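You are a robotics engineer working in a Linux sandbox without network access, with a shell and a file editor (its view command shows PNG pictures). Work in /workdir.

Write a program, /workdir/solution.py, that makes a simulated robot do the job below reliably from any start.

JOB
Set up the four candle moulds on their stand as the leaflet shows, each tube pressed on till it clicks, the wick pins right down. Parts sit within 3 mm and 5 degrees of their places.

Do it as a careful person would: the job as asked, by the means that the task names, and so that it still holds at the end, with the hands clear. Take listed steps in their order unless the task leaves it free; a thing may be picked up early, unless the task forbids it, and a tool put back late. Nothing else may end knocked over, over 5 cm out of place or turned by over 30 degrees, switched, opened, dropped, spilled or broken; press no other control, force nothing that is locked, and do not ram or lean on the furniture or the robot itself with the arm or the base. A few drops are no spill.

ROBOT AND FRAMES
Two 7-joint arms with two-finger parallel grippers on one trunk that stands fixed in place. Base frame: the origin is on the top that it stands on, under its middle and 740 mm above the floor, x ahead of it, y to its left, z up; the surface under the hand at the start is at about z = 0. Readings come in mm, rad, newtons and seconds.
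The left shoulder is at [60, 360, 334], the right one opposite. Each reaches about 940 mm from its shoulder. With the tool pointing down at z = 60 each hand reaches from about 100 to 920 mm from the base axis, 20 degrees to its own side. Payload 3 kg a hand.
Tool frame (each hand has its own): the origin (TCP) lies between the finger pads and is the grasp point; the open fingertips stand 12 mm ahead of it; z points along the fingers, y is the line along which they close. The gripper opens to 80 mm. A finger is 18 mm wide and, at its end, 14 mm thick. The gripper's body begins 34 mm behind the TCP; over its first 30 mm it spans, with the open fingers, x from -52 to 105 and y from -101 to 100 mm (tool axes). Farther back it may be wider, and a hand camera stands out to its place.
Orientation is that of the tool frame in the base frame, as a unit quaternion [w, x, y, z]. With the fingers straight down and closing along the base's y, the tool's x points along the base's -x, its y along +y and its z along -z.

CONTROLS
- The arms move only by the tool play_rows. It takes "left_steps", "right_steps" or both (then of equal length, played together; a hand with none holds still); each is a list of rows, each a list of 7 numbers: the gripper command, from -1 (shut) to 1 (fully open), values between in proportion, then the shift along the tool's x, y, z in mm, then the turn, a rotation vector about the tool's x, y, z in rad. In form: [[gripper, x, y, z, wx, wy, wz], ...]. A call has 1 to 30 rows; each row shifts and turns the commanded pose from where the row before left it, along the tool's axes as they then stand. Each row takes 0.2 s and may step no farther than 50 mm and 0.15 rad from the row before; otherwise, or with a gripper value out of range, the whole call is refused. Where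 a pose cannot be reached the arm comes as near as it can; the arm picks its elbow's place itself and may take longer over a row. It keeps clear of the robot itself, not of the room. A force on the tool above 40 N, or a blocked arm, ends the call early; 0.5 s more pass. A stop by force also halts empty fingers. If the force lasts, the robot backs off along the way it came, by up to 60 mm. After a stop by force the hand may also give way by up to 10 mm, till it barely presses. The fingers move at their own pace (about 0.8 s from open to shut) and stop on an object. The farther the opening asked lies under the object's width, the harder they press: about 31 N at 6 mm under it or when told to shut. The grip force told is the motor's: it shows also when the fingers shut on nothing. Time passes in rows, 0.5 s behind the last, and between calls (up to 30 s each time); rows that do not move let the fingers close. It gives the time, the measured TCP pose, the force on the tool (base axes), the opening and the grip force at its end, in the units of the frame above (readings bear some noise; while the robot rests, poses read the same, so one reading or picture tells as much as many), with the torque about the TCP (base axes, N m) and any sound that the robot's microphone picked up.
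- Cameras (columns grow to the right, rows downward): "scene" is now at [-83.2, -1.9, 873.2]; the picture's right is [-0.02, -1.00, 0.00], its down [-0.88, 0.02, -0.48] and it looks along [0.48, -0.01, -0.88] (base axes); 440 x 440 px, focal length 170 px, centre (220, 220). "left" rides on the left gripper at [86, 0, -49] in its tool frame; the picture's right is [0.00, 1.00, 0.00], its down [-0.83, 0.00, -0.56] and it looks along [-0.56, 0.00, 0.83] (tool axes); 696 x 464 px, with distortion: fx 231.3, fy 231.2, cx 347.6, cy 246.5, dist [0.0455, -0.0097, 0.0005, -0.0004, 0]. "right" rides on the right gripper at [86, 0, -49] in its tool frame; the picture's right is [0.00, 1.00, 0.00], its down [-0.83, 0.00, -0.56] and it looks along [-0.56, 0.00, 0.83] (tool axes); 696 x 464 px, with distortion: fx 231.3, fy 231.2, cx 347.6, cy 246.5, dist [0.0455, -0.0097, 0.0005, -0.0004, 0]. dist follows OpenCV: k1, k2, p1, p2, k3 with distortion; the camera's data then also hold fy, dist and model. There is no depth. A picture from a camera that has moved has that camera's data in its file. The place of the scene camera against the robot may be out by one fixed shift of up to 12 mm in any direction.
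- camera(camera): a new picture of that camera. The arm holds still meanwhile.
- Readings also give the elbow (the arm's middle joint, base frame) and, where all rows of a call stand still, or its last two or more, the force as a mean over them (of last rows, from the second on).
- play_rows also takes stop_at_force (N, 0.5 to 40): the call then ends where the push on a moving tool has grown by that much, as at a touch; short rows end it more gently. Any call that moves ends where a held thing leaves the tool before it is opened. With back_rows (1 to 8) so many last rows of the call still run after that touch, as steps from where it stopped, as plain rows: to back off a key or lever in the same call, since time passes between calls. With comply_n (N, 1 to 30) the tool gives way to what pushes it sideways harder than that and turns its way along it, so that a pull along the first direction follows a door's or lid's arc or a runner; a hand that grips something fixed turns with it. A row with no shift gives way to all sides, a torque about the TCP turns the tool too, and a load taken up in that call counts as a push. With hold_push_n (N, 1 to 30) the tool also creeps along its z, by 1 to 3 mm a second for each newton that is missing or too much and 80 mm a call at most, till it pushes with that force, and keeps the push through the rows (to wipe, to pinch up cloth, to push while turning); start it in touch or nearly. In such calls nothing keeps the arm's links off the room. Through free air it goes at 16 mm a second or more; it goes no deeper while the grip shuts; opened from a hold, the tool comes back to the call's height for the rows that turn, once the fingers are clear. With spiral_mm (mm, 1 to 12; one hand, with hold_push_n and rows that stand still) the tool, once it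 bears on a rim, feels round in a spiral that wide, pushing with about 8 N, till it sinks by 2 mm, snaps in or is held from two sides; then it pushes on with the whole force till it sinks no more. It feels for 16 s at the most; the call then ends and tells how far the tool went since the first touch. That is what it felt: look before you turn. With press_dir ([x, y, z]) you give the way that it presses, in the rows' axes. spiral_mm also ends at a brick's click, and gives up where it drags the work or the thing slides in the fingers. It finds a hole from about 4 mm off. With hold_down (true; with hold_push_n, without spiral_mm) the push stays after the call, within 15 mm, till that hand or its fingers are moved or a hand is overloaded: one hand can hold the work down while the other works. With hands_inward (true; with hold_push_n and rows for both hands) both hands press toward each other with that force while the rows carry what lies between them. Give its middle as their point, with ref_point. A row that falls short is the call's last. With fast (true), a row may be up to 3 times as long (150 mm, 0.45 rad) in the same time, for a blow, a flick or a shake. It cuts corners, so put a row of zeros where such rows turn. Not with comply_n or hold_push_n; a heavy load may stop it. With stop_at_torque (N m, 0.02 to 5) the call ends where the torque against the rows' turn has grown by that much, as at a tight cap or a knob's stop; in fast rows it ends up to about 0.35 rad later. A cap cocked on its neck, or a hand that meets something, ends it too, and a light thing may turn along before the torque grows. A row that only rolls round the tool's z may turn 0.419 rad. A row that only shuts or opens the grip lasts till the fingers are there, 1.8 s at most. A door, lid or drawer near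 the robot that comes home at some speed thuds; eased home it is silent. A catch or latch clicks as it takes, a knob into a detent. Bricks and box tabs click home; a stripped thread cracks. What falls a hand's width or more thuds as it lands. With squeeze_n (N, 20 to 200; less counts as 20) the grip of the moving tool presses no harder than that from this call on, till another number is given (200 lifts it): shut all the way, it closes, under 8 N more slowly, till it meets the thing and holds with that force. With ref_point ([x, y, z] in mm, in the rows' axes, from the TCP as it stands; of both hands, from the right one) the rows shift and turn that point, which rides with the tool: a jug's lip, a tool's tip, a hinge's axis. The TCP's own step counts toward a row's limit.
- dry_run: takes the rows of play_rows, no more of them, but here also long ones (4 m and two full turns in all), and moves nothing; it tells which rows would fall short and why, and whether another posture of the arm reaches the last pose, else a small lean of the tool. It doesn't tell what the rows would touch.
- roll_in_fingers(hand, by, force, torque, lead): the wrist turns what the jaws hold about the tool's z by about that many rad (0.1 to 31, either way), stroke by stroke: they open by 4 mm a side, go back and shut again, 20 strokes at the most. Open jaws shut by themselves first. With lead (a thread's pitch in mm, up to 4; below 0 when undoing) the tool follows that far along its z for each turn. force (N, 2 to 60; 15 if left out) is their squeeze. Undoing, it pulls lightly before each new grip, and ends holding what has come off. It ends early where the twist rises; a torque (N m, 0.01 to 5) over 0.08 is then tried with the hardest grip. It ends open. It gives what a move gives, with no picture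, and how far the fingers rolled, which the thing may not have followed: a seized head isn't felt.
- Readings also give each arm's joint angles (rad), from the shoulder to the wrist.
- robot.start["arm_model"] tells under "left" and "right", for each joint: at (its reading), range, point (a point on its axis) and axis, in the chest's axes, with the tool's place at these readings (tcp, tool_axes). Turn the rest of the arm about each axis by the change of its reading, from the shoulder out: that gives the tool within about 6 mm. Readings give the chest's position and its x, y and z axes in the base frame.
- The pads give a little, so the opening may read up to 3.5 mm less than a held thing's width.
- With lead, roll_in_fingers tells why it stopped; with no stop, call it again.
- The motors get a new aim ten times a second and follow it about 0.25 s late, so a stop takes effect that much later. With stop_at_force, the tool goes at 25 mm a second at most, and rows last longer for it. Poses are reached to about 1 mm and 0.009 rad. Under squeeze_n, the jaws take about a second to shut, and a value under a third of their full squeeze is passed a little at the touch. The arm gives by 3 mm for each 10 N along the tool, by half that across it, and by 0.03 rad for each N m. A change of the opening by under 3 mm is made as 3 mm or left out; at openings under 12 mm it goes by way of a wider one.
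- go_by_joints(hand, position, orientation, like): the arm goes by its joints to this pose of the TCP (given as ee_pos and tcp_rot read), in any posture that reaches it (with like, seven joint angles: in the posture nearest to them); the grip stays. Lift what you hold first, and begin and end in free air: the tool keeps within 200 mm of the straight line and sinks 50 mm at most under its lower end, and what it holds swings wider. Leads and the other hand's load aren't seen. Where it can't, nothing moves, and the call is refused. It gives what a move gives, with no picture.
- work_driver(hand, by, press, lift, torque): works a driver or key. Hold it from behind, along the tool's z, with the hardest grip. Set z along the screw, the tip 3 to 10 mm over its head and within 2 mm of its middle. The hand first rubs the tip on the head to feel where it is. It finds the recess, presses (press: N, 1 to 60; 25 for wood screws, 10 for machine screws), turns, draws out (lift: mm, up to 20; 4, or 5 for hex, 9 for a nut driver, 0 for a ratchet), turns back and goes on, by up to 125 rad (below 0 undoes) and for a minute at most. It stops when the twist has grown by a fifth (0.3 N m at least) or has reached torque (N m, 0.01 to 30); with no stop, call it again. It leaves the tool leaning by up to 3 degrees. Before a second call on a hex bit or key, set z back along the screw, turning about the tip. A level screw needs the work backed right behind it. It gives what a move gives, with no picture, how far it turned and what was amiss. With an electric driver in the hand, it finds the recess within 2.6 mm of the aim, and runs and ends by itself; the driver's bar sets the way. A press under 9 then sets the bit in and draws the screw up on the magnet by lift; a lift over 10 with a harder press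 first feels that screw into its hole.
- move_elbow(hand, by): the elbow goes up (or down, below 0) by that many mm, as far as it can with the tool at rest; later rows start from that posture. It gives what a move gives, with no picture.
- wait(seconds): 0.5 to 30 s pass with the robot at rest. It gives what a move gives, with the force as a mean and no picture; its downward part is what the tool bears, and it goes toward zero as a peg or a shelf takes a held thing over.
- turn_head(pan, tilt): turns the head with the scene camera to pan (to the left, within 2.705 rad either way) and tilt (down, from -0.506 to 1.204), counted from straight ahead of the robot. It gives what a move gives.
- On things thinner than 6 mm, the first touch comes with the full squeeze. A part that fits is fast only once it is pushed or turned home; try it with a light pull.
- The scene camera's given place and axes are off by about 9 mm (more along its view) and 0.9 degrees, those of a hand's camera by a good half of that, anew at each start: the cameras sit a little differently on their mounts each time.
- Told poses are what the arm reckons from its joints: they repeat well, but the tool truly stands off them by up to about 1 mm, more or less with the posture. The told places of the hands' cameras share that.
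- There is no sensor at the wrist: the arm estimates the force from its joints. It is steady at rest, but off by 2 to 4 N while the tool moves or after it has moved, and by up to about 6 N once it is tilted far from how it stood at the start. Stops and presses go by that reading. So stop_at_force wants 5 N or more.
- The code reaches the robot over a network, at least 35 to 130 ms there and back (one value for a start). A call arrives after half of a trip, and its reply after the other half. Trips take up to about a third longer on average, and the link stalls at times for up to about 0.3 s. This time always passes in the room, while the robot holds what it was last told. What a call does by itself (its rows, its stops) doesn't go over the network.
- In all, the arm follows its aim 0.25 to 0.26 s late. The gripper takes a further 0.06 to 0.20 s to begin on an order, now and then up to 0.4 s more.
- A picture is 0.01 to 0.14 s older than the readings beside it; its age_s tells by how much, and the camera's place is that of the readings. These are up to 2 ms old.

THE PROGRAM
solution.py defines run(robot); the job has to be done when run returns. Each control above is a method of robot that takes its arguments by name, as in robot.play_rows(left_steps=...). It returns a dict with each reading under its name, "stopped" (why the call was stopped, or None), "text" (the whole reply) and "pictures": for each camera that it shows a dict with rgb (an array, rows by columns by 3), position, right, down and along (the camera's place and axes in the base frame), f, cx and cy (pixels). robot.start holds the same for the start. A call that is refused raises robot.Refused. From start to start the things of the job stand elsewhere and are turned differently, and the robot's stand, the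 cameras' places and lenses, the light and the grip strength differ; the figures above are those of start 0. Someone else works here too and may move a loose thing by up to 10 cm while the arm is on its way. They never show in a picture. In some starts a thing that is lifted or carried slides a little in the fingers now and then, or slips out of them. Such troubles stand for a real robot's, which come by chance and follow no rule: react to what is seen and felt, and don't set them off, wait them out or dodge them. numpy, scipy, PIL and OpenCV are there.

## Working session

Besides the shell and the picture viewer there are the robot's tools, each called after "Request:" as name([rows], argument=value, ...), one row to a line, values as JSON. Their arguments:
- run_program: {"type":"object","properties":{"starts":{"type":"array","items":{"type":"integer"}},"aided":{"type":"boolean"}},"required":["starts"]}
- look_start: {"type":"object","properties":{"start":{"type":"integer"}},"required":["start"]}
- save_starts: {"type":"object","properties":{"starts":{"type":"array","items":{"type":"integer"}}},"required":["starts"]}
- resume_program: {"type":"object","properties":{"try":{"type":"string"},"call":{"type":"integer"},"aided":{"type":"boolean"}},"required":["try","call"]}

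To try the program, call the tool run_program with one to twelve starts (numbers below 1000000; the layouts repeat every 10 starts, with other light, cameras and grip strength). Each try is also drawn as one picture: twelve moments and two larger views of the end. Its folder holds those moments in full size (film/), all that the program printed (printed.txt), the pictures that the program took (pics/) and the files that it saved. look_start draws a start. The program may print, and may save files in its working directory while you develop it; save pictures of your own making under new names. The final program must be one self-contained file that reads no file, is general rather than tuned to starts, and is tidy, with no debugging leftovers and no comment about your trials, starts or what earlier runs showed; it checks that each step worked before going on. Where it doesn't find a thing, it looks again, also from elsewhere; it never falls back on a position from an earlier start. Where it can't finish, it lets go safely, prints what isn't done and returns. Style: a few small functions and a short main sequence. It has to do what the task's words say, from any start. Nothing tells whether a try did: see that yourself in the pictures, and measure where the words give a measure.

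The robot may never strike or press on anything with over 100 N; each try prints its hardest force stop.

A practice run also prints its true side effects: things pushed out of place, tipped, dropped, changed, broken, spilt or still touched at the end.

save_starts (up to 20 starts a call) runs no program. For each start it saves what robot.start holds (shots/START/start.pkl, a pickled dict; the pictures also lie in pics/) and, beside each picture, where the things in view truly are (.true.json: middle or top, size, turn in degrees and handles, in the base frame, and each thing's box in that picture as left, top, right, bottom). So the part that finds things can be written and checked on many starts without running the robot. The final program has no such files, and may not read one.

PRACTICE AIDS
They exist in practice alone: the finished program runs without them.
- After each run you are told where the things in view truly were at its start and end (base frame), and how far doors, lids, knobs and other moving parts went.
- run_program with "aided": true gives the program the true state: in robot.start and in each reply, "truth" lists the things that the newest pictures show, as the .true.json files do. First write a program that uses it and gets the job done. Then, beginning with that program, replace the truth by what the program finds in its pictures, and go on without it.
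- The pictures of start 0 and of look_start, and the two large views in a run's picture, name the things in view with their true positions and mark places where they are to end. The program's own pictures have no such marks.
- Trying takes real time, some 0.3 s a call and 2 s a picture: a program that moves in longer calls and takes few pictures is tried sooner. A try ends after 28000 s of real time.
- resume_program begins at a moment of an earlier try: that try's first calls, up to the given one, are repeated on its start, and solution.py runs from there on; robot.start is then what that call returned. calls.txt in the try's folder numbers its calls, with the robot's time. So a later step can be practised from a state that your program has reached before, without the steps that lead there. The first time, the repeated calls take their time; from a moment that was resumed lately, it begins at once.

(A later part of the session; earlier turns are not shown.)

View /workdir/v/m.png

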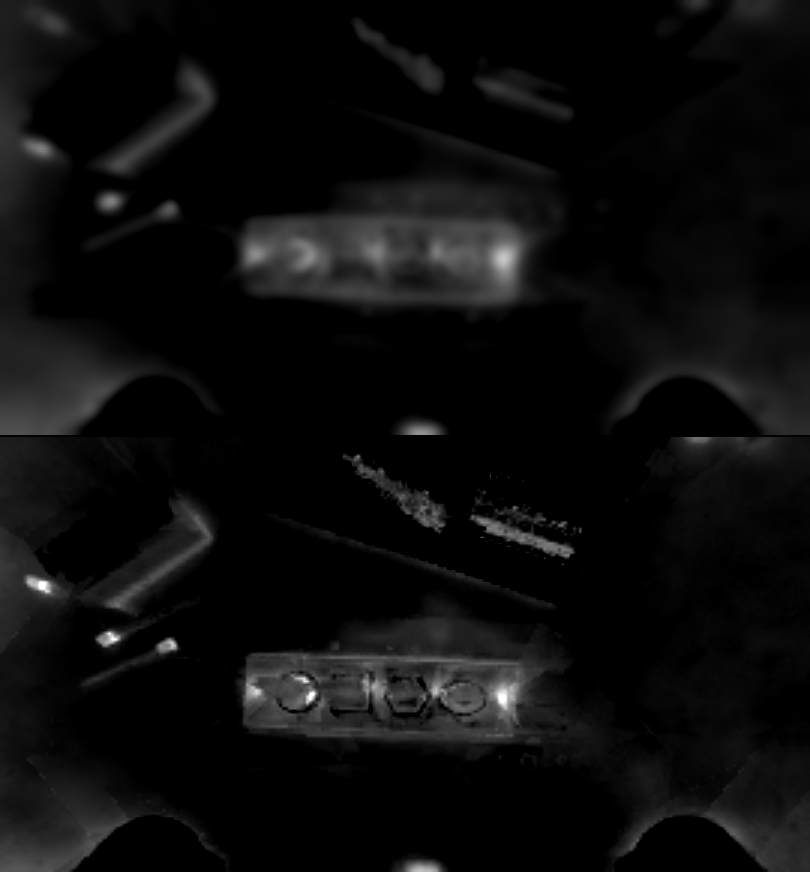

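```bash
cd /workdir && ls && wc -l src/*.py && cat mk.sh && cat src/a_poses.py src/b_things.py
```

```text
__pycache__
dev
mk.sh
pics
runs
shots
solution.py
src
src_old0
src_old1
start0
v
   67 src/a_poses.py
  147 src/b_things.py
  171 src/c_sight.py
   54 src/d_room.py
  120 src/e_arm.py
  130 src/f_bench.py
  103 src/g_plan.py
  176 src/h_moves.py
   56 src/z_main.py
 1024 total
#!/bin/sh
# mk.sh [extra files]: builds solution.py
cd /workdir; cat src/*.py "$@" > solution.py; python -m py_compile solution.py; wc -l solution.py
"""Sets up the four candle moulds on their stand: feet, tubes, wick bar, wick pins.

Lengths are in mm and angles in degrees. A pose is a 4 x 4 matrix in the base frame.
"""
import copy
import itertools
from collections import Counter, namedtuple

import cv2
import numpy as np
from numpy.linalg import inv
from scipy.optimize import least_squares
from scipy.spatial.transform import Rotation


class NotDone(Exception):
    """A step that did not work."""


# ---------------------------------------------------------------- poses

def frame(position=(0, 0, 0), turn=(0, 0, 0)):
    pose = np.eye(4)
    pose[:3, :3] = cv2.Rodrigues(np.radians(np.asarray(turn, float)))[0]
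    pose[:3, 3] = position
    return pose


def level(x=0, y=0, z=0, yaw=0):
    return frame((x, y, z), (0, 0, yaw))


def downward(lean=0):
    """Fingers down, the hand leaning toward its camera's side by that angle."""
    return frame(turn=(0, 180 - lean, 0))


def raised(pose, by):
    return level(z=by) @ pose


def at_height(pose, z):
    return raised(pose, z - pose[2, 3])


def moved(pose, points):
    return points @ pose[:3, :3].T + pose[:3, 3]


def yaw_of(pose):
    return np.degrees(np.arctan2(-pose[0, 1], pose[1, 1]))


def flat(pose, z=0):
    return level(*pose[:2, 3], z, yaw_of(pose))


def between(start, end):
    """Shift and turn that lead from one pose to another, in the axes of the first."""
    step = inv(start) @ end
    return np.r_[step[:3, 3], Rotation.from_matrix(step[:3, :3]).as_rotvec(degrees=True)]


def length(vectors):
    return np.linalg.norm(vectors, axis=-1)


# ---------------------------------------------------------------- the parts of the set

# Per mould: colour, place along the stand, and the turn after which it looks the same.
MOULDS = {"round": ("red", -108, 15), "square": ("yellow", -36, 90),
          "hexagonal": ("green", 36, 60), "oval": ("purple", 108, 180)}
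FOOTPRINTS = {"round": (0, 0, 25), "square": (22, 22, 0), "hexagonal": (3.5, 0, 23), "oval": (8, 0, 20)}
POSTS, BLOCK_HOLES = (-162, 162), (-60, -20, 20, 60)
# Per kind of part: the fingertips' height on it, its seat's height, and how deep it goes into its guide.
TIPS = {"foot": 7, "tube": 59, "bar": 3, "pin": 126, "shaft": 3}
SEATS = {"foot": 11, "tube": 27, "bar": 122, "pin": 13}
DEPTHS = {"foot": 4.6, "tube": 10, "bar": 18, "pin": 123, "shaft": 0}
# An edge shows while the cosine between its outward normal and the way to the camera is in such a range.
NEAR, FAR, ALL = (0.12, 1), (-1, 0.05), (-1, 1)


def ellipse(a, b, count=36):
    """A contour: rows of a point and its outward normal."""
    t = (np.arange(count) + 0.5) * 2 * np.pi / count
    normals = np.c_[b * np.cos(t), a * np.sin(t)]
    return np.c_[a * np.cos(t), b * np.sin(t), normals / length(normals)[:, None]]


def polygon(corners, spacing):
    rows = []
    for a, b in zip(corners, np.roll(corners, -1, axis=0)):
        count = max(5, int(length(b - a) / spacing))
        normal = np.array([b[1] - a[1], a[0] - b[0]]) / length(b - a)
        rows += [[*(a + (b - a) * (k + 1) / (count + 1)), *normal] for k in range(count)]
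    return np.array(rows)


def rectangle(a, b, spacing=8):
    return polygon(np.array([[a, -b], [a, b], [-a, b], [-a, -b]], float), spacing)


def mould(shape, grow=0):
    """The contour of a mould's foot, grown all round."""
    if shape == "square":
        return rectangle(22 + grow, 22 + grow, 4)
    if shape == "hexagonal":
        t = np.radians(np.arange(0, 360, 60))
        return polygon((23 + grow) / np.cos(np.pi / 6) * np.c_[np.cos(t), np.sin(t)], 4)
    a, b = (25, 25) if shape == "round" else (28, 20)
    return ellipse(a + grow, b + grow)


def edge(contour, z, side=ALL, bright=0, x=0):
    """Rows of point, normal, side that shows, and whether the inside (1) or outside (-1) is brighter."""
    points = np.insert(contour[:, :2] + (x, 0), 2, z, axis=1)
    return np.c_[points, np.insert(contour[:, 2:], 2, 0, axis=1), np.tile((*side, bright), (len(contour), 1))]


def slab(contour, bottom, top):
    """The outline of an upright prism."""
    return [edge(contour, bottom, NEAR), edge(contour, top, FAR)]


class Thing:
    """What a thing looks like and the room it takes, with its origin in the middle of its underside.

    Its colour ends at its outline; its edges are the outline and its other lines.
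    Its solids are upright prisms with rounded corners: x, y, half length, half width, radius, top.
    It stands on the table or rides with a carrier: the stand, the pin block or an arm.
    """

    def __init__(self, name, colour, turn, outline, lines, solids, slot=0):
        self.name, self.kind, self.colour, self.turn = name, name.split()[-1], colour, turn
        self.outline, self.edges = np.vstack(outline), np.vstack(outline + lines)
        self.outline[:, 8] = 1
        self.solids = np.array(solids, float)
        self.seat = level(slot, 0, SEATS.get(self.kind, 0))
        self.carrier = self.place = self.fallen = None

    @property
    def pose(self):
        if self.carrier is None:
            return self.place
        return None if self.carrier.pose is None else self.carrier.pose @ self.place

    def put(self, pose, carrier=None):
        self.carrier, self.place = carrier, inv(carrier.pose) @ pose if carrier else pose


class Fallen(Thing):
    """The looks of a part that has fallen over, with the part's pose in it and the yaw of a second hand's grasp."""

    def __init__(self, part, lie, cross, name, *looks):
        super().__init__(name, part.colour, *looks)
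        self.part, self.lie, self.cross = part, lie, cross


def make_stand():
    rims = [edge(mould(shape, grow), z, ALL, bright, x) for shape, (_, x, _) in MOULDS.items()
            for grow, z, bright in ((4.6, 15.6, 1), (0.65, 14.5, -1))]
    posts = [(x, 0, 0, 0, radius, z) for x in POSTS for radius, z in ((7, 122), (4, 140))]
    return Thing("stand", "blue", 360, slab(rectangle(180, 48), 0, 10), rims, [(0, 0, 180, 48, 0, 10)] + posts)


def make_foot(shape):
    colour, slot, turn = MOULDS[shape]
    outline = [edge(mould(shape), 0, NEAR), edge(mould(shape), 15.3, (-0.3, 0.12)),
               edge(mould(shape, -5.8), 26, (-1, -0.45))]
    lines = [edge(mould(shape), 15.3, NEAR), edge(mould(shape, -7.5), 26, (-0.3, 1))]
    foot = Thing(f"{shape} foot", colour, turn, outline, lines, [(0, 0, *FOOTPRINTS[shape], 26)], slot)
    foot.fallen = Fallen(foot, frame((0, 0, 26), (0, 180, 0)), 60 if turn == 60 else 90, f"overturned {foot.name}", turn,
                         slab(mould(shape), 10.7, 26), [edge(mould(shape), 26, NEAR), edge(ellipse(2.3, 2.3, 8), 26)],
                         foot.solids)
    return foot


def make_tube(shape):
    colour, slot, turn = MOULDS[shape]
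    outline = [edge(mould(shape, -0.8), 0, NEAR), edge(mould(shape, -0.8) * (1, 1, -1, -1), 12, (-1, -0.12))]
    lines = [edge(mould(shape, -1.1), 80, ALL, 1), edge(mould(shape, -4.1), 80, ALL, -1)]
    return Thing(f"{shape} tube", colour, turn, outline, lines, [(0, 0, *FOOTPRINTS[shape], 80)], slot)


def make_bar():
    bores = [(x, 2.3) for _, x, _ in MOULDS.values()] + [(x, 4.4) for x in POSTS]
    holes = [edge(ellipse(radius + wider, radius + wider, 12), z, x=x)
             for x, radius in bores for wider, z in ((0, 12.4), (2.2, 14))]
    return Thing("wick bar", "wood", 180, slab(rectangle(176, 13), 0, 14), holes, [(0, 0, 176, 13, 0, 14)])


def make_pin(shape):
    sides = np.array([[0, 2, 0, 1], [0, -2, 0, -1]])
    shaft = [edge(ellipse(2, 2, 16), 0, (0.3, 1))] + [edge(sides, z) for z in range(4, 120, 6)]
    pin = Thing(f"{shape} mould's pin", "black", 180, slab(ellipse(8, 8), 123, 141), shaft,
                [(0, 0, 0, 0, 8, 141)], MOULDS[shape][1])
    lying = [edge(rectangle(9, 8, 3), 8)] + [edge(sides, 8 + x / 21, x=x) for x in range(-128, -12, 6)]
    pin.fallen = Fallen(pin, frame((-132, 0, 2), (0, 87.4, 0)), 180, "fallen pin's shaft", 360, lying, [],
                        [(-62, 0, 70, 8, 0, 16)])
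    return pin


def make_block():
    top = rectangle(80, 25)
    return Thing("pin block", "wood", 180, slab(top, 0, 50), [edge(top, 50, NEAR)], [(0, 0, 80, 25, 0, 50)])


def make_leaflet():
    board, slope = edge(rectangle(210, 149, 20), 0), frame((0, -22.5, 135.5), (60, 0, 0))
    board[:, :3], board[:, 3:6] = moved(slope, board[:, :3]), board[:, 3:6] @ slope[:3, :3].T
    steps = [(0, (y + 100) / 2, 212, (100 - y) / 2, 0, 200 + 1.74 * y) for y in range(-100, 50, 15)]
    return Thing("leaflet", "white", 360, [board], [], steps)
```

```bash
cd /workdir && cat src/c_sight.py src/d_room.py src/e_arm.py
```

```text
# ---------------------------------------------------------------- seeing

# Hue, its tolerance, and the saturations at which a colour begins to count and counts in full.
COLOURS = {"red": (37, 13, 0.10, 0.25), "yellow": (79, 9, 0.10, 0.28), "green": (148, 25, 0.06, 0.16),
           "blue": (242, 20, 0.05, 0.13), "purple": (312, 25, 0.05, 0.14), "wood": (72, 20, 0.18, 0.28)}
TABLE = np.mgrid[60:640:4, -520:560:4].transpose(1, 2, 0).astype(float)


class Picture:
    """A hand camera's picture, rid of distortion, with what the hand hides masked out."""

    def __init__(self, shot, mount):
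        axes = np.array([shot["right"], shot["down"], shot["along"]]).T
        self.told = frame(shot["position"], Rotation.from_matrix(axes).as_rotvec(degrees=True))
        self.pose = self.told @ mount
        self.lens = np.array([[shot["f"], 0, shot["cx"]], [0, shot.get("fy", shot["f"]), shot["cy"]], [0, 0, 1]])
        dist = np.array(shot.get("dist", [0] * 5), float)
        rgb = cv2.GaussianBlur(cv2.undistort(np.float32(shot["rgb"]), self.lens, dist), (0, 0), 0.55)
        self.lab = cv2.cvtColor(rgb / 255, cv2.COLOR_RGB2Lab)

        self.clear = np.uint8(cv2.undistort(np.ones(rgb.shape[:2]), self.lens, dist) > 0.99)
        self.clear[:5] = self.clear[-25:] = self.clear[:, :5] = self.clear[:, -5:] = 0

        red, green, blue = np.log(rgb + 10).transpose(2, 0, 1)
        chroma = (red - green) / np.sqrt(2) + 1j * (red + green - 2 * blue) / np.sqrt(6)
        grey = (abs(chroma) < 0.13) & (self.clear > 0)
        chroma -= np.percentile(chroma[grey].real, 35) + 1j * np.percentile(chroma[grey].imag, 35)
        self.colours = {"white": 2.5 * green, "black": 2.5 * (np.median(green[grey]) - green)}
        for name, (hue, tolerance, faint, full) in COLOURS.items():
            off = abs(np.angle(chroma * np.exp(-1j * np.radians(hue)), deg=True))
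            share = np.clip(3 - 2.5 * off / tolerance, 0, 1) * np.clip((abs(chroma) - faint) / (full - faint), 0, 1)
            self.colours[name] = np.float32(share)

    def hide(self, points):
        """Masks out what a thing with these points covers."""
        ahead = points[(points - self.pose[:3, 3]) @ self.pose[:3, 2] > 15]
        if len(ahead):
            hull = cv2.convexHull(np.int32(self.project(ahead)))
            cv2.fillConvexPoly(self.clear, hull, 0)
            cv2.polylines(self.clear, [hull], True, 0, 7)

    def project(self, points, camera=None):
        camera = self.pose if camera is None else camera
        rays = (points - camera[:3, 3]) @ (camera[:3, :3] @ self.lens.T)
        return rays[..., :2] / np.maximum(rays[..., 2:], 1e-3)

    def sample(self, image, points):
        """The image's values at these points, and whether the points are in view."""
        u, v = np.moveaxis(np.clip(self.project(points) + 0.5, 0, np.array(image.shape[::-1]) - 1).astype(int), -1, 0)
        return image[v, u], self.clear[v, u] > 0

    def facing(self, edges, pose):
        """Which of the edges lie on the side that shows."""
        sight = moved(inv(pose), self.pose[:3, 3]) - edges[:, :3]
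        slant = np.sum(sight * edges[:, 3:6], axis=1) / length(sight)
        return (edges[:, 6] <= slant) & (slant <= edges[:, 7])

    def showing(self, edges, pose):
        return edges[self.facing(edges, pose) & self.sample(self.clear, moved(pose, edges[:, :3]))[1]]

    def edges_near(self, edges, pose, reach, colour=None):
        """Model points, the edge (of one colour, or any) within reach of each in pixels, and the way across it."""
        edges = self.showing(edges, pose)
        if not len(edges):
            return np.zeros((0, 3)), np.zeros((0, 2)), np.zeros((0, 2))
        at = self.project(moved(pose, edges[:, :3]))
        along = self.project(moved(pose, edges[:, :3] + 0.1 * np.cross((0, 0, 1), edges[:, 3:6]))) - at
        along /= length(along)[:, None] + 1e-12
        across = along[:, ::-1] * (-1, 1)
        offsets = np.arange(-reach - 1, reach + 1.1, 0.5)
        lines = at[:, None] + offsets[:, None] * across[:, None]
        image = cv2.GaussianBlur(40 * self.colours[colour], (0, 0), 1.2) if colour else self.lab
        profile = sum(cv2.remap(image, np.float32(lines + k * along[:, None]), None, cv2.INTER_CUBIC)
                      for k in (-1, 0, 1)) / 3
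        slope = np.atleast_3d(profile[:, 2:] - profile[:, :-2])
        strength = np.where(edges[:, 8:] != 0, -edges[:, 8:] * slope[..., 0], length(slope * (1, 1.5, 1.5)))
        before, middle, after = strength[:, :-2], strength[:, 1:-1], strength[:, 2:]
        peaks = (middle >= before) & (middle > after) & (middle > (3 if colour else 1.2))
        best = np.argmax(peaks * middle * np.exp(-(offsets[2:-2] / reach) ** 2), axis=1)
        exact = offsets[2:-2] + 0.25 * (before - after) / np.minimum(before - 2 * middle + after, -1e-6)
        found = peaks.any(axis=1)
        offset = exact[np.arange(len(best)), best]
        return edges[found, :3], (at + offset[:, None] * across)[found], across[found]


def likeness(thing, pose, pictures, shifts=np.zeros((1, 3))):
    """From 0 to 1: how well the thing's colour ends where it would, at the pose plus each shift."""
    total, count = np.zeros((2, len(shifts)))
    for picture in pictures:
        outline = thing.outline[picture.facing(thing.outline, pose)]
        margin = outline[:, 3:6] * {"leaflet": 8, "shaft": 2}.get(thing.kind, 4)
        (inside, seen), (outside, seen_too) = (
            picture.sample(picture.colours[thing.colour], moved(pose, outline[:, :3] + out) + shifts[:, None])
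            for out in (-margin, margin))
        total += np.sum(np.clip(inside - outside, 0, 1) * (seen & seen_too), axis=1)
        count += np.sum(seen & seen_too, axis=1)
    return total / np.maximum(count, 0.15 * len(thing.outline))


def best_near(thing, pose, pictures, span, turns):
    """The likeliest pose on a grid of shifts (up to span) and turns about this one."""
    shifts = np.mgrid[-span:span:11j, -span:span:11j, 0:1].reshape(3, -1).T
    best = -1, pose
    for turn in turns:
        turned = pose @ level(yaw=turn)
        scores = likeness(thing, turned, pictures, shifts) - 1e-4 * length(shifts) - 1e-4 * abs(turn)
        if scores.max() > best[0]:
            best = scores.max(), level(*shifts[scores.argmax()]) @ turned
    return best


def patches(colour, pictures, z, least):
    """Level poses of the patches of a colour on the table, along their length, with their sizes."""
    points = np.insert(TABLE, 2, z, axis=2)
    values, seen = np.array([picture.sample(picture.colours[colour], points) for picture in pictures]).swapaxes(0, 1)
    share = cv2.GaussianBlur(np.sum(values * seen, axis=0) / np.maximum(seen.sum(axis=0), 1), (0, 0), 1.5)
    count, labels = cv2.connectedComponents(np.uint8(share > least))
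    found = []
    for label in sorted(range(1, count), key=lambda k: -share[labels == k].sum()):
        (x, y), (a, b), yaw = cv2.minAreaRect(np.float32(TABLE[labels == label]))
        found.append((level(x, y, 0, yaw + 90 * (b > a)), max(a, b), min(a, b)))
    return found


def fit(edges, pose, pictures, slack, reaches, colour=None, pivot=np.eye(4), mount_slack=(0,) * 6):
    """Lays the edges on those of the pictures, which may also correct the cameras' places.

    The slack tells how far each coordinate of the pivot, a frame on the thing, may be off.
    Gives the pose and the share of the edge points in view that agree with it.
    """
    slack = np.r_[slack, mount_slack]
    free = np.flatnonzero(slack)

    def unpack(values):
        change = np.zeros(12)
        change[free] = values * slack[free]
        return pose @ pivot @ frame(change[:3], change[3:6]) @ inv(pivot), frame(change[6:9], change[9:])

    def gaps(values):
        place, mount = unpack(values)
        return np.concatenate([np.sum((picture.project(moved(place, points), camera @ mount) - at) * across, axis=1)
                               for picture, camera, (points, at, across) in zip(pictures, cameras, found)])

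    def misses(values, scale):
        gap = gaps(values)
        return np.r_[scale * np.sign(gap) * np.sqrt(np.log1p((gap / scale) ** 2)), values]

    cameras, values = [picture.pose for picture in pictures], np.zeros(len(free))
    for reach in reaches:
        found = [picture.edges_near(edges, unpack(values)[0], reach, colour) for picture in pictures]
        values = least_squares(misses, values, args=[max(0.4, reach / 5)], max_nfev=15).x
        for picture, camera in zip(pictures, cameras):
            picture.pose = camera @ unpack(values)[1]
    place = unpack(values)[0]
    in_view = sum(len(picture.showing(edges, place)) for picture in pictures)
    return place, np.sum(abs(gaps(values)) < 0.7) / max(in_view, 36)


def best(fits):
    return max(fits, key=lambda result: result[1])


def refine(thing, pose, pictures, slack, reach=6, **options):
    """Fits a thing roughly by its colour, then exactly by all its edges; a bar's holes are sought along it."""
    pose, _ = fit(thing.outline, pose, pictures, slack, (reach, reach / 2), thing.colour, **options)
    if thing.kind == "bar":
        crosswise = thing.edges[abs(thing.edges[:, 3]) > 0.5]
        pose, _ = best(fit(crosswise, pose @ level(x), pictures, (1, 0, 0, 0, 0, 0), (4, 2)) for x in range(-10, 11, 2))
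    return fit(thing.edges, pose, pictures, slack, (3, 2, 2), **options)


# ---------------------------------------------------------------- room for the hand

# Solids as they stand: x, y, yaw, half length, half width, radius, top.
MAST_FOOT = np.array([(40, 0, 0, 40, 30, 0, 130)])
MAST_AND_WALLS = np.array([(0, 0, 0, 0, 0, 48, 2000), (900, 0, 0, 200, 900, 0, 2000), (0, 850, 0, 900, 200, 0, 2000)])
ARM_BASES = np.array([(60, y, 0, 0, 0, 82, 2000) for y in (-360, 360)])


def box(x, y, z):
    """Points all over the surface of a box."""
    axes = [np.linspace(low, high, int((high - low) / 9) + 2) for low, high in (x, y, z)]
    points = np.stack(np.meshgrid(*axes), -1).reshape(-1, 3)
    return points[np.isclose(points.T, np.transpose([x, y, z])[..., None]).any(axis=(0, 1))]


BODY = np.vstack([box((-21, 21), (-101, 101), (-70, -34)), box((-31, 31), (-101, 101), (-110, -70)),
                  box((-52, -21), (-17, 17), (-80, -44)), box((28, 80), (-6, 6), (-98, -68)),
                  box((72, 108), (-13, 13), (-82, -48)),
                  *[edge(ellipse(50, 50), z)[:, :3] for z in range(-270, -100, 15)]])


def fingers(opening):
    """Points of either finger, in the tool's frame."""
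    inner = opening / 2
    finger = np.vstack([box((-9, 9), (inner, inner + 14), (-8, 12)), box((-10, 10), (inner, inner + 27), (-34, -20))])
    return finger, finger * (1, -1, 1)


def solids_at(thing, pose):
    return np.array([(*moved(pose, np.array([x, y, 0]))[:2], yaw_of(pose), a, b, radius, pose[2, 3] + top)
                     for x, y, a, b, radius, top in thing.solids])


def beside(points, solids):
    """The level distance of each point from each solid, below zero within it."""
    x, y, yaw, a, b, radius, _ = solids.T
    spot = (points[:, :1] - x + 1j * (points[:, 1:2] - y)) * np.exp(-1j * np.radians(yaw))
    along, across = abs(spot.real) - a, abs(spot.imag) - b
    return np.hypot(along.clip(0), across.clip(0)) + np.maximum(along, across).clip(None, 0) - radius


def clearance(points, solids):
    middle = points.mean(axis=0)
    solids = solids[beside(middle[None], solids)[0] < length(points[:, :2] - middle[:2]).max() + 30]
    return np.maximum(beside(points, solids), 1.5 * (points[:, 2:] - solids[:, 6])).min(initial=30)


def safe_height(path, points, solids):
    """The least height of the tool at which its points pass over the solids all along a level path."""
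    rises = [(solids[:, 6] + 15 + pose[2, 3] - cloud[:, 2:])[beside(cloud, solids) < 12].max(initial=0)
             for pose in path for cloud in [moved(pose, points)]]
    return max(rises)


# ---------------------------------------------------------------- arms

WRIST = 210          # from the grasp point back to the wrist


class Arm:
    """One arm with its gripper and hand camera."""

    def __init__(self, robot, hand):
        self.robot, self.hand, self.reading = robot, hand, robot.start
        self.side = 1 if hand == "left" else -1
        self.shoulder = np.array([60.0, 360.0 * self.side, 334.0])
        self.rest = level(410, 490 * self.side, 400) @ downward()
        self.upright = level(590, 330 * self.side, 300) @ downward()      # here the upper arm stands upright
        self.opening, self.clicked = 80, False
        self.mount = np.eye(4)      # how the camera sits off its told place

    def read(self, name):
        return self.reading[f"{self.hand}_{name}"]

    @property
    def pose(self):
        w, x, y, z = self.read("tcp_rot")
        return frame(self.read("ee_pos"), Rotation.from_quat([x, y, z, w]).as_rotvec(degrees=True))

    def polar(self, pose):
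        """Radius, bearing and height of the wrist, roll off the middle of its range, and lean."""
        x, y, z = pose[:3, 3] - WRIST * pose[:3, 2] - self.shoulder
        bearing, yaw = np.degrees(np.arctan2(y, x)), yaw_of(pose)
        roll = (yaw - bearing + 45 * self.side + 180) % 360 - 180
        return np.r_[np.hypot(x, y), bearing, z, roll, between(level(yaw=yaw) @ downward(), pose)[3:]]

    def from_polar(self, radius, bearing, z, roll, *lean):
        wrist = level(*self.shoulder, bearing) @ level(radius, 0, z, roll - 45 * self.side)
        return wrist @ downward() @ frame(turn=lean) @ level(z=WRIST)

    def ease(self, pose):
        """The least margin to the limits of reach and of wrist roll, to the mast, the other arm and the walls."""
        radius, _, _, roll = self.polar(pose)[:4]
        axis = pose[:3, 2]
        wrist = pose[:3, 3] - WRIST * axis
        outward = np.cross(axis, np.cross((wrist - self.shoulder) * (1, 1, 0), axis))
        span = length(wrist - 88 * outward / length(outward) - self.shoulder)
        mast = length(np.linspace(self.shoulder, wrist)[:, :2]).min()
        other = length(wrist[:2] - self.shoulder[:2] * (1, -1))
        return min(span - 215, 706 - span, radius - 200, 2 * (160 - abs(roll)),
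                   3 * (mast - 115), other - 200, 570 - abs(wrist[1]), 630 - wrist[0])

    def arc(self, start, goal, parts):
        a, b = self.polar(start), self.polar(goal)
        return [self.from_polar(*(a + (b - a) * t)) for t in np.linspace(0, 1, parts + 1)]

    def rows(self, poses):
        steps = [between(a, b) for a, b in zip(poses, poses[1:])]
        return [[self.opening / 40 - 1, *s[:3].tolist(), *np.radians(s[3:]).tolist()] for s in steps]

    def play(self, rows, **options):
        """Plays rows; tells whether they ran without a stop."""
        for first in range(0, len(rows), 30):
            self.reading = self.robot.play_rows(**{f"{self.hand}_steps": rows[first:first + 30]}, **options)
            self.clicked |= "snap" in str(self.reading.get("heard"))
            if "left the tool" in str(self.reading["stopped"]):
                raise NotDone(f"a part slipped out of the {self.hand} hand")
            if self.reading["stopped"]:
                return False
        return True

    def stay(self, **options):
        return self.play(self.rows([np.eye(4)] * 2), **options)

    def move(self, goal, step=45, **options):
        probe = np.array(self.rows(self.arc(self.pose, goal, 12)))
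        parts = 12 * max(length(probe[:, 1:4]).max() / step, length(probe[:, 4:]).max() / 0.14)
        return self.play(self.rows(self.arc(self.pose, goal, int(parts) + 1)), **options)

    def go(self, goal, **options):
        if not self.move(goal, **options) or length(between(self.pose, goal)) > 8:
            raise NotDone(f"the {self.hand} hand did not get where it should")

    def sweep(self, goal):
        """A long move through free air, in legs between which the elbow is kept up and so off the wall."""
        change = abs(self.polar(goal) - self.polar(self.pose))
        for pose in self.arc(self.pose, goal, int(max(change / (200, 25, 300, 70, 25, 25, 25))) + 1)[1:]:
            upright = level(*self.shoulder, self.polar(self.pose)[1])
            if abs(moved(inv(upright), self.read("elbow"))[1]) > 70:
                self.reading = self.robot.move_elbow(hand=self.hand, by=200)
            self.go(pose)

    def twisted(self):
        """Whether the upper arm is rolled half round, which forces the elbow out toward the wall."""
        return abs(self.read("joint angles")[2]) > np.pi / 2

    def untwist(self):
        """Rolls the upright upper arm back, which leaves the tool where it is."""
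        like = [0, 0, 0, *self.read("joint angles")[3:]]
        self.reading = self.robot.go_by_joints(hand=self.hand, position=self.read("ee_pos"),
                                               orientation=self.read("tcp_rot"), like=like)

    def grip(self, opening):
        self.opening = float(np.clip(opening, 0, 80))
        self.stay()
        return self.read("width")

    def holding(self):
        self.reading = self.robot.wait(seconds=1)
        return self.opening == 0 and self.read("width") > 8

    def snap(self):
        picture = Picture(self.robot.camera(camera=self.hand)["pictures"][self.hand], self.mount)
        for finger in fingers(self.read("width")):
            picture.hide(moved(self.pose, finger))
        return picture

    def reaches(self, waypoints, shift):
        poses = [self.pose]
        for goal in waypoints:
            poses += self.arc(poses[-1], level(*shift) @ goal, 4)[1:]
        return "fall short" not in self.robot.dry_run(**{f"{self.hand}_steps": self.rows(poses)})["text"]
```

```bash
cd /workdir && cat src/f_bench.py src/g_plan.py
```

```text
# ---------------------------------------------------------------- what is where

SURE = 0.45          # the match from which a thing counts as seen
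ON_TABLE, NEAR_TABLE = (3, 3, 0, 0, 0, 5), (3, 3, 1, 0, 0, 5)
VIEWS = [(380, 30, 340, 60), (250, 40, 340, 0), (360, 40, 340, -180), (310, 40, 220, -135), (290, 0, 220, -20)]


def calibrate(arm, stand, pictures):
    """Finds the stand, and from its looks in several pictures how the arm's camera sits on its mount."""
    plates = patches(stand.colour, pictures, 8, 0.4)[:4]
    if not plates:
        raise NotDone("the stand was not found")
    pose = min(plates, key=lambda plate: abs(plate[1] - 360) + abs(plate[2] - 96))[0]
    pose, _ = fit(stand.outline, pose, pictures, (20, 20, 0, 0, 0, 5), (24, 12, 6), stand.colour,
                  mount_slack=(10, 10, 10, 1, 1, 1))
    pose, _ = best(fit(stand.edges, pose @ level(yaw=turn), pictures, ON_TABLE, (3,)) for turn in (0, 180))
    pose, agreement = fit(stand.edges, pose, pictures, ON_TABLE, (3, 2, 2), mount_slack=(5, 5, 5, 0.5, 0.5, 0.5))
    if agreement < SURE:
        raise NotDone("the stand was not seen clearly")
    arm.mount = inv(pictures[0].told) @ pictures[0].pose
    stand.put(pose)


def match(thing, pose, pictures):
    """How well a thing shows on the table near a pose, and its exact pose there."""
    if thing.kind == "leaflet":
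        return likeness(thing, pose, pictures)[0], pose
    pose, score = refine(thing, pose, pictures, NEAR_TABLE)
    return score if thing.kind == "tube" else (score + likeness(thing, pose, pictures)[0]) / 2, flat(pose)


def search(thing, pictures):
    """The best match for a thing anywhere on the table, and its pose."""
    if thing.kind == "leaflet":
        seeds = [(level(x, y, 0, -90), 50, range(-40, 41, 5)) for x in (500, 600, 700) for y in range(-300, 301, 100)]
    else:
        z, least = (6, 0.08) if thing.kind == "tube" else (thing.solids[0, 5] / 2, 0.4)
        turns = range(0, thing.turn, 10) if thing.kind in ("foot", "tube") else range(-9, 10, 3)
        seeds = [(pose @ level(yaw=flip), 25, turns) for pose, *_ in patches(thing.colour, pictures, z, least)[:6]
                 for flip in range(0, thing.turn, 180)]
    if thing.kind in ("stand", "block") and thing.pose is not None:
        seeds = [seed for seed in seeds if seed[0][:3, 0] @ thing.pose[:3, 0] > 0]
    found = [(0, None)]
    for pose, span, turns in seeds:
        _, pose = best_near(thing, pose, pictures, span, turns)
        score, pose = best_near(thing, pose, pictures, 5, range(-4, 5))
        if score > 0.05:
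            found.append(match(thing, pose, pictures))
    return max(found, key=lambda result: result[0])


class Bench:
    """The arms, and the things on the table as last seen."""

    def __init__(self, robot):
        self.arms = [Arm(robot, "left"), Arm(robot, "right")]
        self.stand, self.bar, self.block, self.leaflet = make_stand(), make_bar(), make_block(), make_leaflet()
        self.feet, self.tubes, self.pins = ([make(shape) for shape in MOULDS] for make in (make_foot, make_tube, make_pin))
        self.things = [self.stand, self.leaflet, self.block, self.bar, *self.feet, *self.tubes, *self.pins]
        for pin, x in zip(self.pins, BLOCK_HOLES):
            pin.carrier, pin.place = self.block, level(x, 0, 6)
        self.failures = Counter()

    def solids(self, but=None):
        return np.vstack([MAST_FOOT, *(solids_at(thing, thing.pose) for thing in self.things
                                  if thing is not but and thing.pose is not None)])

    def load(self, arm):
        return next((thing for thing in self.things if thing.carrier is arm), None)

    def route(self, arm, start, goal, least, load=None, held=None, bounds=()):
        """The two corners of a path up from a pose and across to over a goal, high enough to clear everything."""
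        points = np.vstack([BODY, *fingers(80)] + ([moved(held, load.edges[:, :3])] if load else []))
        path = arm.arc(at_height(start, 300), at_height(goal, 300), 24)
        z = safe_height(path, points, np.vstack([self.solids(but=load), *bounds]))
        return [at_height(start, max(z, start[2, 3])), at_height(goal, max(z, least))]

    def travel(self, arm, goal, least):
        load = self.load(arm)
        for corner in self.route(arm, arm.pose, goal, least, load, load and load.place):
            arm.sweep(corner)

    def park(self, arm):
        if arm.twisted():
            self.travel(arm, arm.upright, least=arm.upright[2, 3])
            arm.untwist()
        if length(between(arm.pose, arm.rest)) > 10:
            if self.leaflet.pose is None:
                arm.go(at_height(arm.pose, arm.rest[2, 3]))
            self.travel(arm, arm.rest, least=arm.rest[2, 3])

    def survey(self):
        """Looks over the whole table with both hands."""
        pictures = []
        for arm in self.arms:
            self.park(arm)
        for arm in self.arms:
            own = []
            for x, y, z, yaw in VIEWS:
                arm.go(at_height(arm.pose, max(z, arm.pose[2, 3])))
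                arm.sweep(level(x, y * arm.side, z, yaw * arm.side) @ downward())
                own.append(arm.snap())
            self.park(arm)
            if self.leaflet.pose is None:
                calibrate(arm, self.stand, own)
            pictures += own
        self.update(pictures)

    def update(self, pictures):
        """Follows the things on the table that have moved; gives those that were seen."""
        seen = []
        for thing in self.things:
            if thing.carrier or (thing.pose is not None and thing.kind == "leaflet"):
                continue
            score, pose = (0, None) if thing.pose is None else match(thing, thing.pose, pictures)
            if score > SURE:
                seen.append(thing)
            elif thing.pose is None or in_view(thing, pictures):
                better, pose = search(thing, pictures)
                if better > max(SURE + 0.1 * (len(pictures) == 1), score + 0.25):
                    thing.put(pose)
                    seen.append(thing)
        return seen


def in_view(thing, pictures):
    return any(picture.sample(picture.clear, moved(thing.pose, thing.edges[:, :3]))[1].mean() > 0.3
               for picture in pictures)


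# ---------------------------------------------------------------- choosing a grasp

PLAY = 14            # how much wider than a part the fingers open
LEANS = (-45, -30, -20, -10, 0, 10, 20, 30, 45)
Way = namedtuple("Way", "cost grasp start goal aside")


class Grasp:
    """One arm's hold on a part: the tool's pose on it, the part's width there, and what speaks against it."""

    def __init__(self, arm, part, yaw, shift, lean):
        tip = moved(downward(lean), fingers(0)[0])[:, 2].min()
        self.arm, self.part, self.key = arm, part, (arm, part, yaw, shift, lean)
        self.tool = level(shift, 0, TIPS[part.kind] - tip, yaw) @ downward(lean)
        self.width = np.ptp(part.edges[:, :3] @ self.tool[:3, 1])
        self.cost = 0.3 * abs(lean) + 0.0025 * shift ** 2 + min(abs(yaw), 20)

    def postures(self, pose, solids):
        """The best few of the part's like poses in which the hand has room: cost, wrist roll and pose."""
        found = []
        for like in (pose @ level(yaw=turn) for turn in range(0, 360, self.part.turn)):
            tool = like @ self.tool
            ease = min(self.arm.ease(at_height(tool, z)) for z in (tool[2, 3], 125, 300))
            if ease > 0:
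                body = moved(tool, BODY)
                room = min(clearance(body, np.vstack([solids, solids_at(self.part, like)])), body[:, 2].min())
                gap = clearance(moved(tool, np.vstack(fingers(self.width + PLAY))), solids)
                if room > 4 and gap > 2:
                    found.append((120 / room + 50 / gap + 200 / (ease + 10), self.arm.polar(tool)[3], like))
        return sorted(found, key=lambda posture: posture[0])[:4]


def grasps(arms, part, rough=False):
    """Rough grasps, askew on the part, will do to lay it aside."""
    askew = {60: (-15, 15), 90: (-15, 15), 180: (-15, 15, 90)}.get(part.turn, ()) if part.kind != "bar" else ()
    shifts = range(-160, 161, 20) if part.kind == "bar" else (0,)
    return [Grasp(arm, part, *numbers) for arm in arms
            for numbers in itertools.product((0, *askew) if rough else (0,), shifts, LEANS)]


def holds(candidates, pose, solids):
    return {grasp: postures for grasp in candidates if (postures := grasp.postures(pose, solids))}


def ways(takes, goal, solids, aside=False):
    """The ways from some holds to a goal in one grasp, the best first."""
    found = [Way(grasp.cost + take + give + 0.02 * abs(new_roll - roll), grasp, start, end, aside)
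             for grasp, gives in holds(takes, goal, solids).items()
             for (take, roll, start), (give, new_roll, end) in itertools.product(takes[grasp], gives)]
    return sorted(found, key=lambda way: way.cost)


def detours(bench, part, solids, later):
    """Ways to free spots on the table from which the part can go to its seat later."""
    takes = holds(grasps(bench.arms, part, rough=True), part.pose, solids)
    finals = holds(grasps(bench.arms, part), bench.stand.pose @ part.seat, later)
    spots = [level(x, y, 0, yaw) for x in range(120, 540, 40) for y in range(-440, 441, 40)
             for yaw in range(0, part.turn, 45)]
    found = []
    for spot in sorted(spots, key=lambda spot: length(spot[:2, 3] - part.pose[:2, 3])):
        if takes and len(found) < 30 and beside(moved(spot, part.edges[:, :3]), solids).min() > 20:
            onward = ways(finals, spot, later)
            if onward:
                found += [way._replace(cost=way.cost + onward[0].cost) for way in ways(takes, spot, solids, True)[:2]]
    return found


def look_height(part):
    return 200 + TIPS[part.kind] / 2


def first_possible(bench, candidates, margin):
    """The best way whose path is clear and, by some margin, within its arm's reach."""
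    tried = Counter()
    for way in sorted(candidates, key=lambda way: way.cost + 15 * bench.failures[way.grasp.key]):
        arm, part, tool = way.grasp.arm, way.grasp.part, way.grasp.tool
        tried[way.grasp, way.start.tobytes()] += 1
        if tried[way.grasp, way.start.tobytes()] > 2 or len(tried) > 40:
            continue
        take, give = way.start @ tool, way.goal @ tool
        for other in bench.arms:
            if other is not arm or other.twisted():
                bench.park(other)
        over = give[2, 3] + DEPTHS[part.kind] + 20
        path = [*bench.route(arm, arm.pose, take, look_height(part), bounds=MAST_AND_WALLS), take,
                *bench.route(arm, take, give, over, part, inv(tool), MAST_AND_WALLS), give]
        if max(pose[2, 3] for pose in path) < 450 and all(arm.reaches(path, (-margin, y, 0)) for y in {-margin, margin}):
            return way
    return None


def plan(bench, part, coming=()):
    """A way to a part's seat, or aside if that is hard, given that some parts are to be set before it."""
    solids = np.vstack([bench.solids(but=part), MAST_AND_WALLS, ARM_BASES])
    later = np.vstack([solids, *(solids_at(other, bench.stand.pose @ other.seat) for other in coming)])
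    direct = ways(holds(grasps(bench.arms, part), part.pose, later), bench.stand.pose @ part.seat, later)
    way = first_possible(bench, [way for way in direct if way.cost < 50], 8)
    if way:
        return way
    every = direct + detours(bench, part, solids, later)
    return first_possible(bench, every, 8) or first_possible(bench, every, 0)
```

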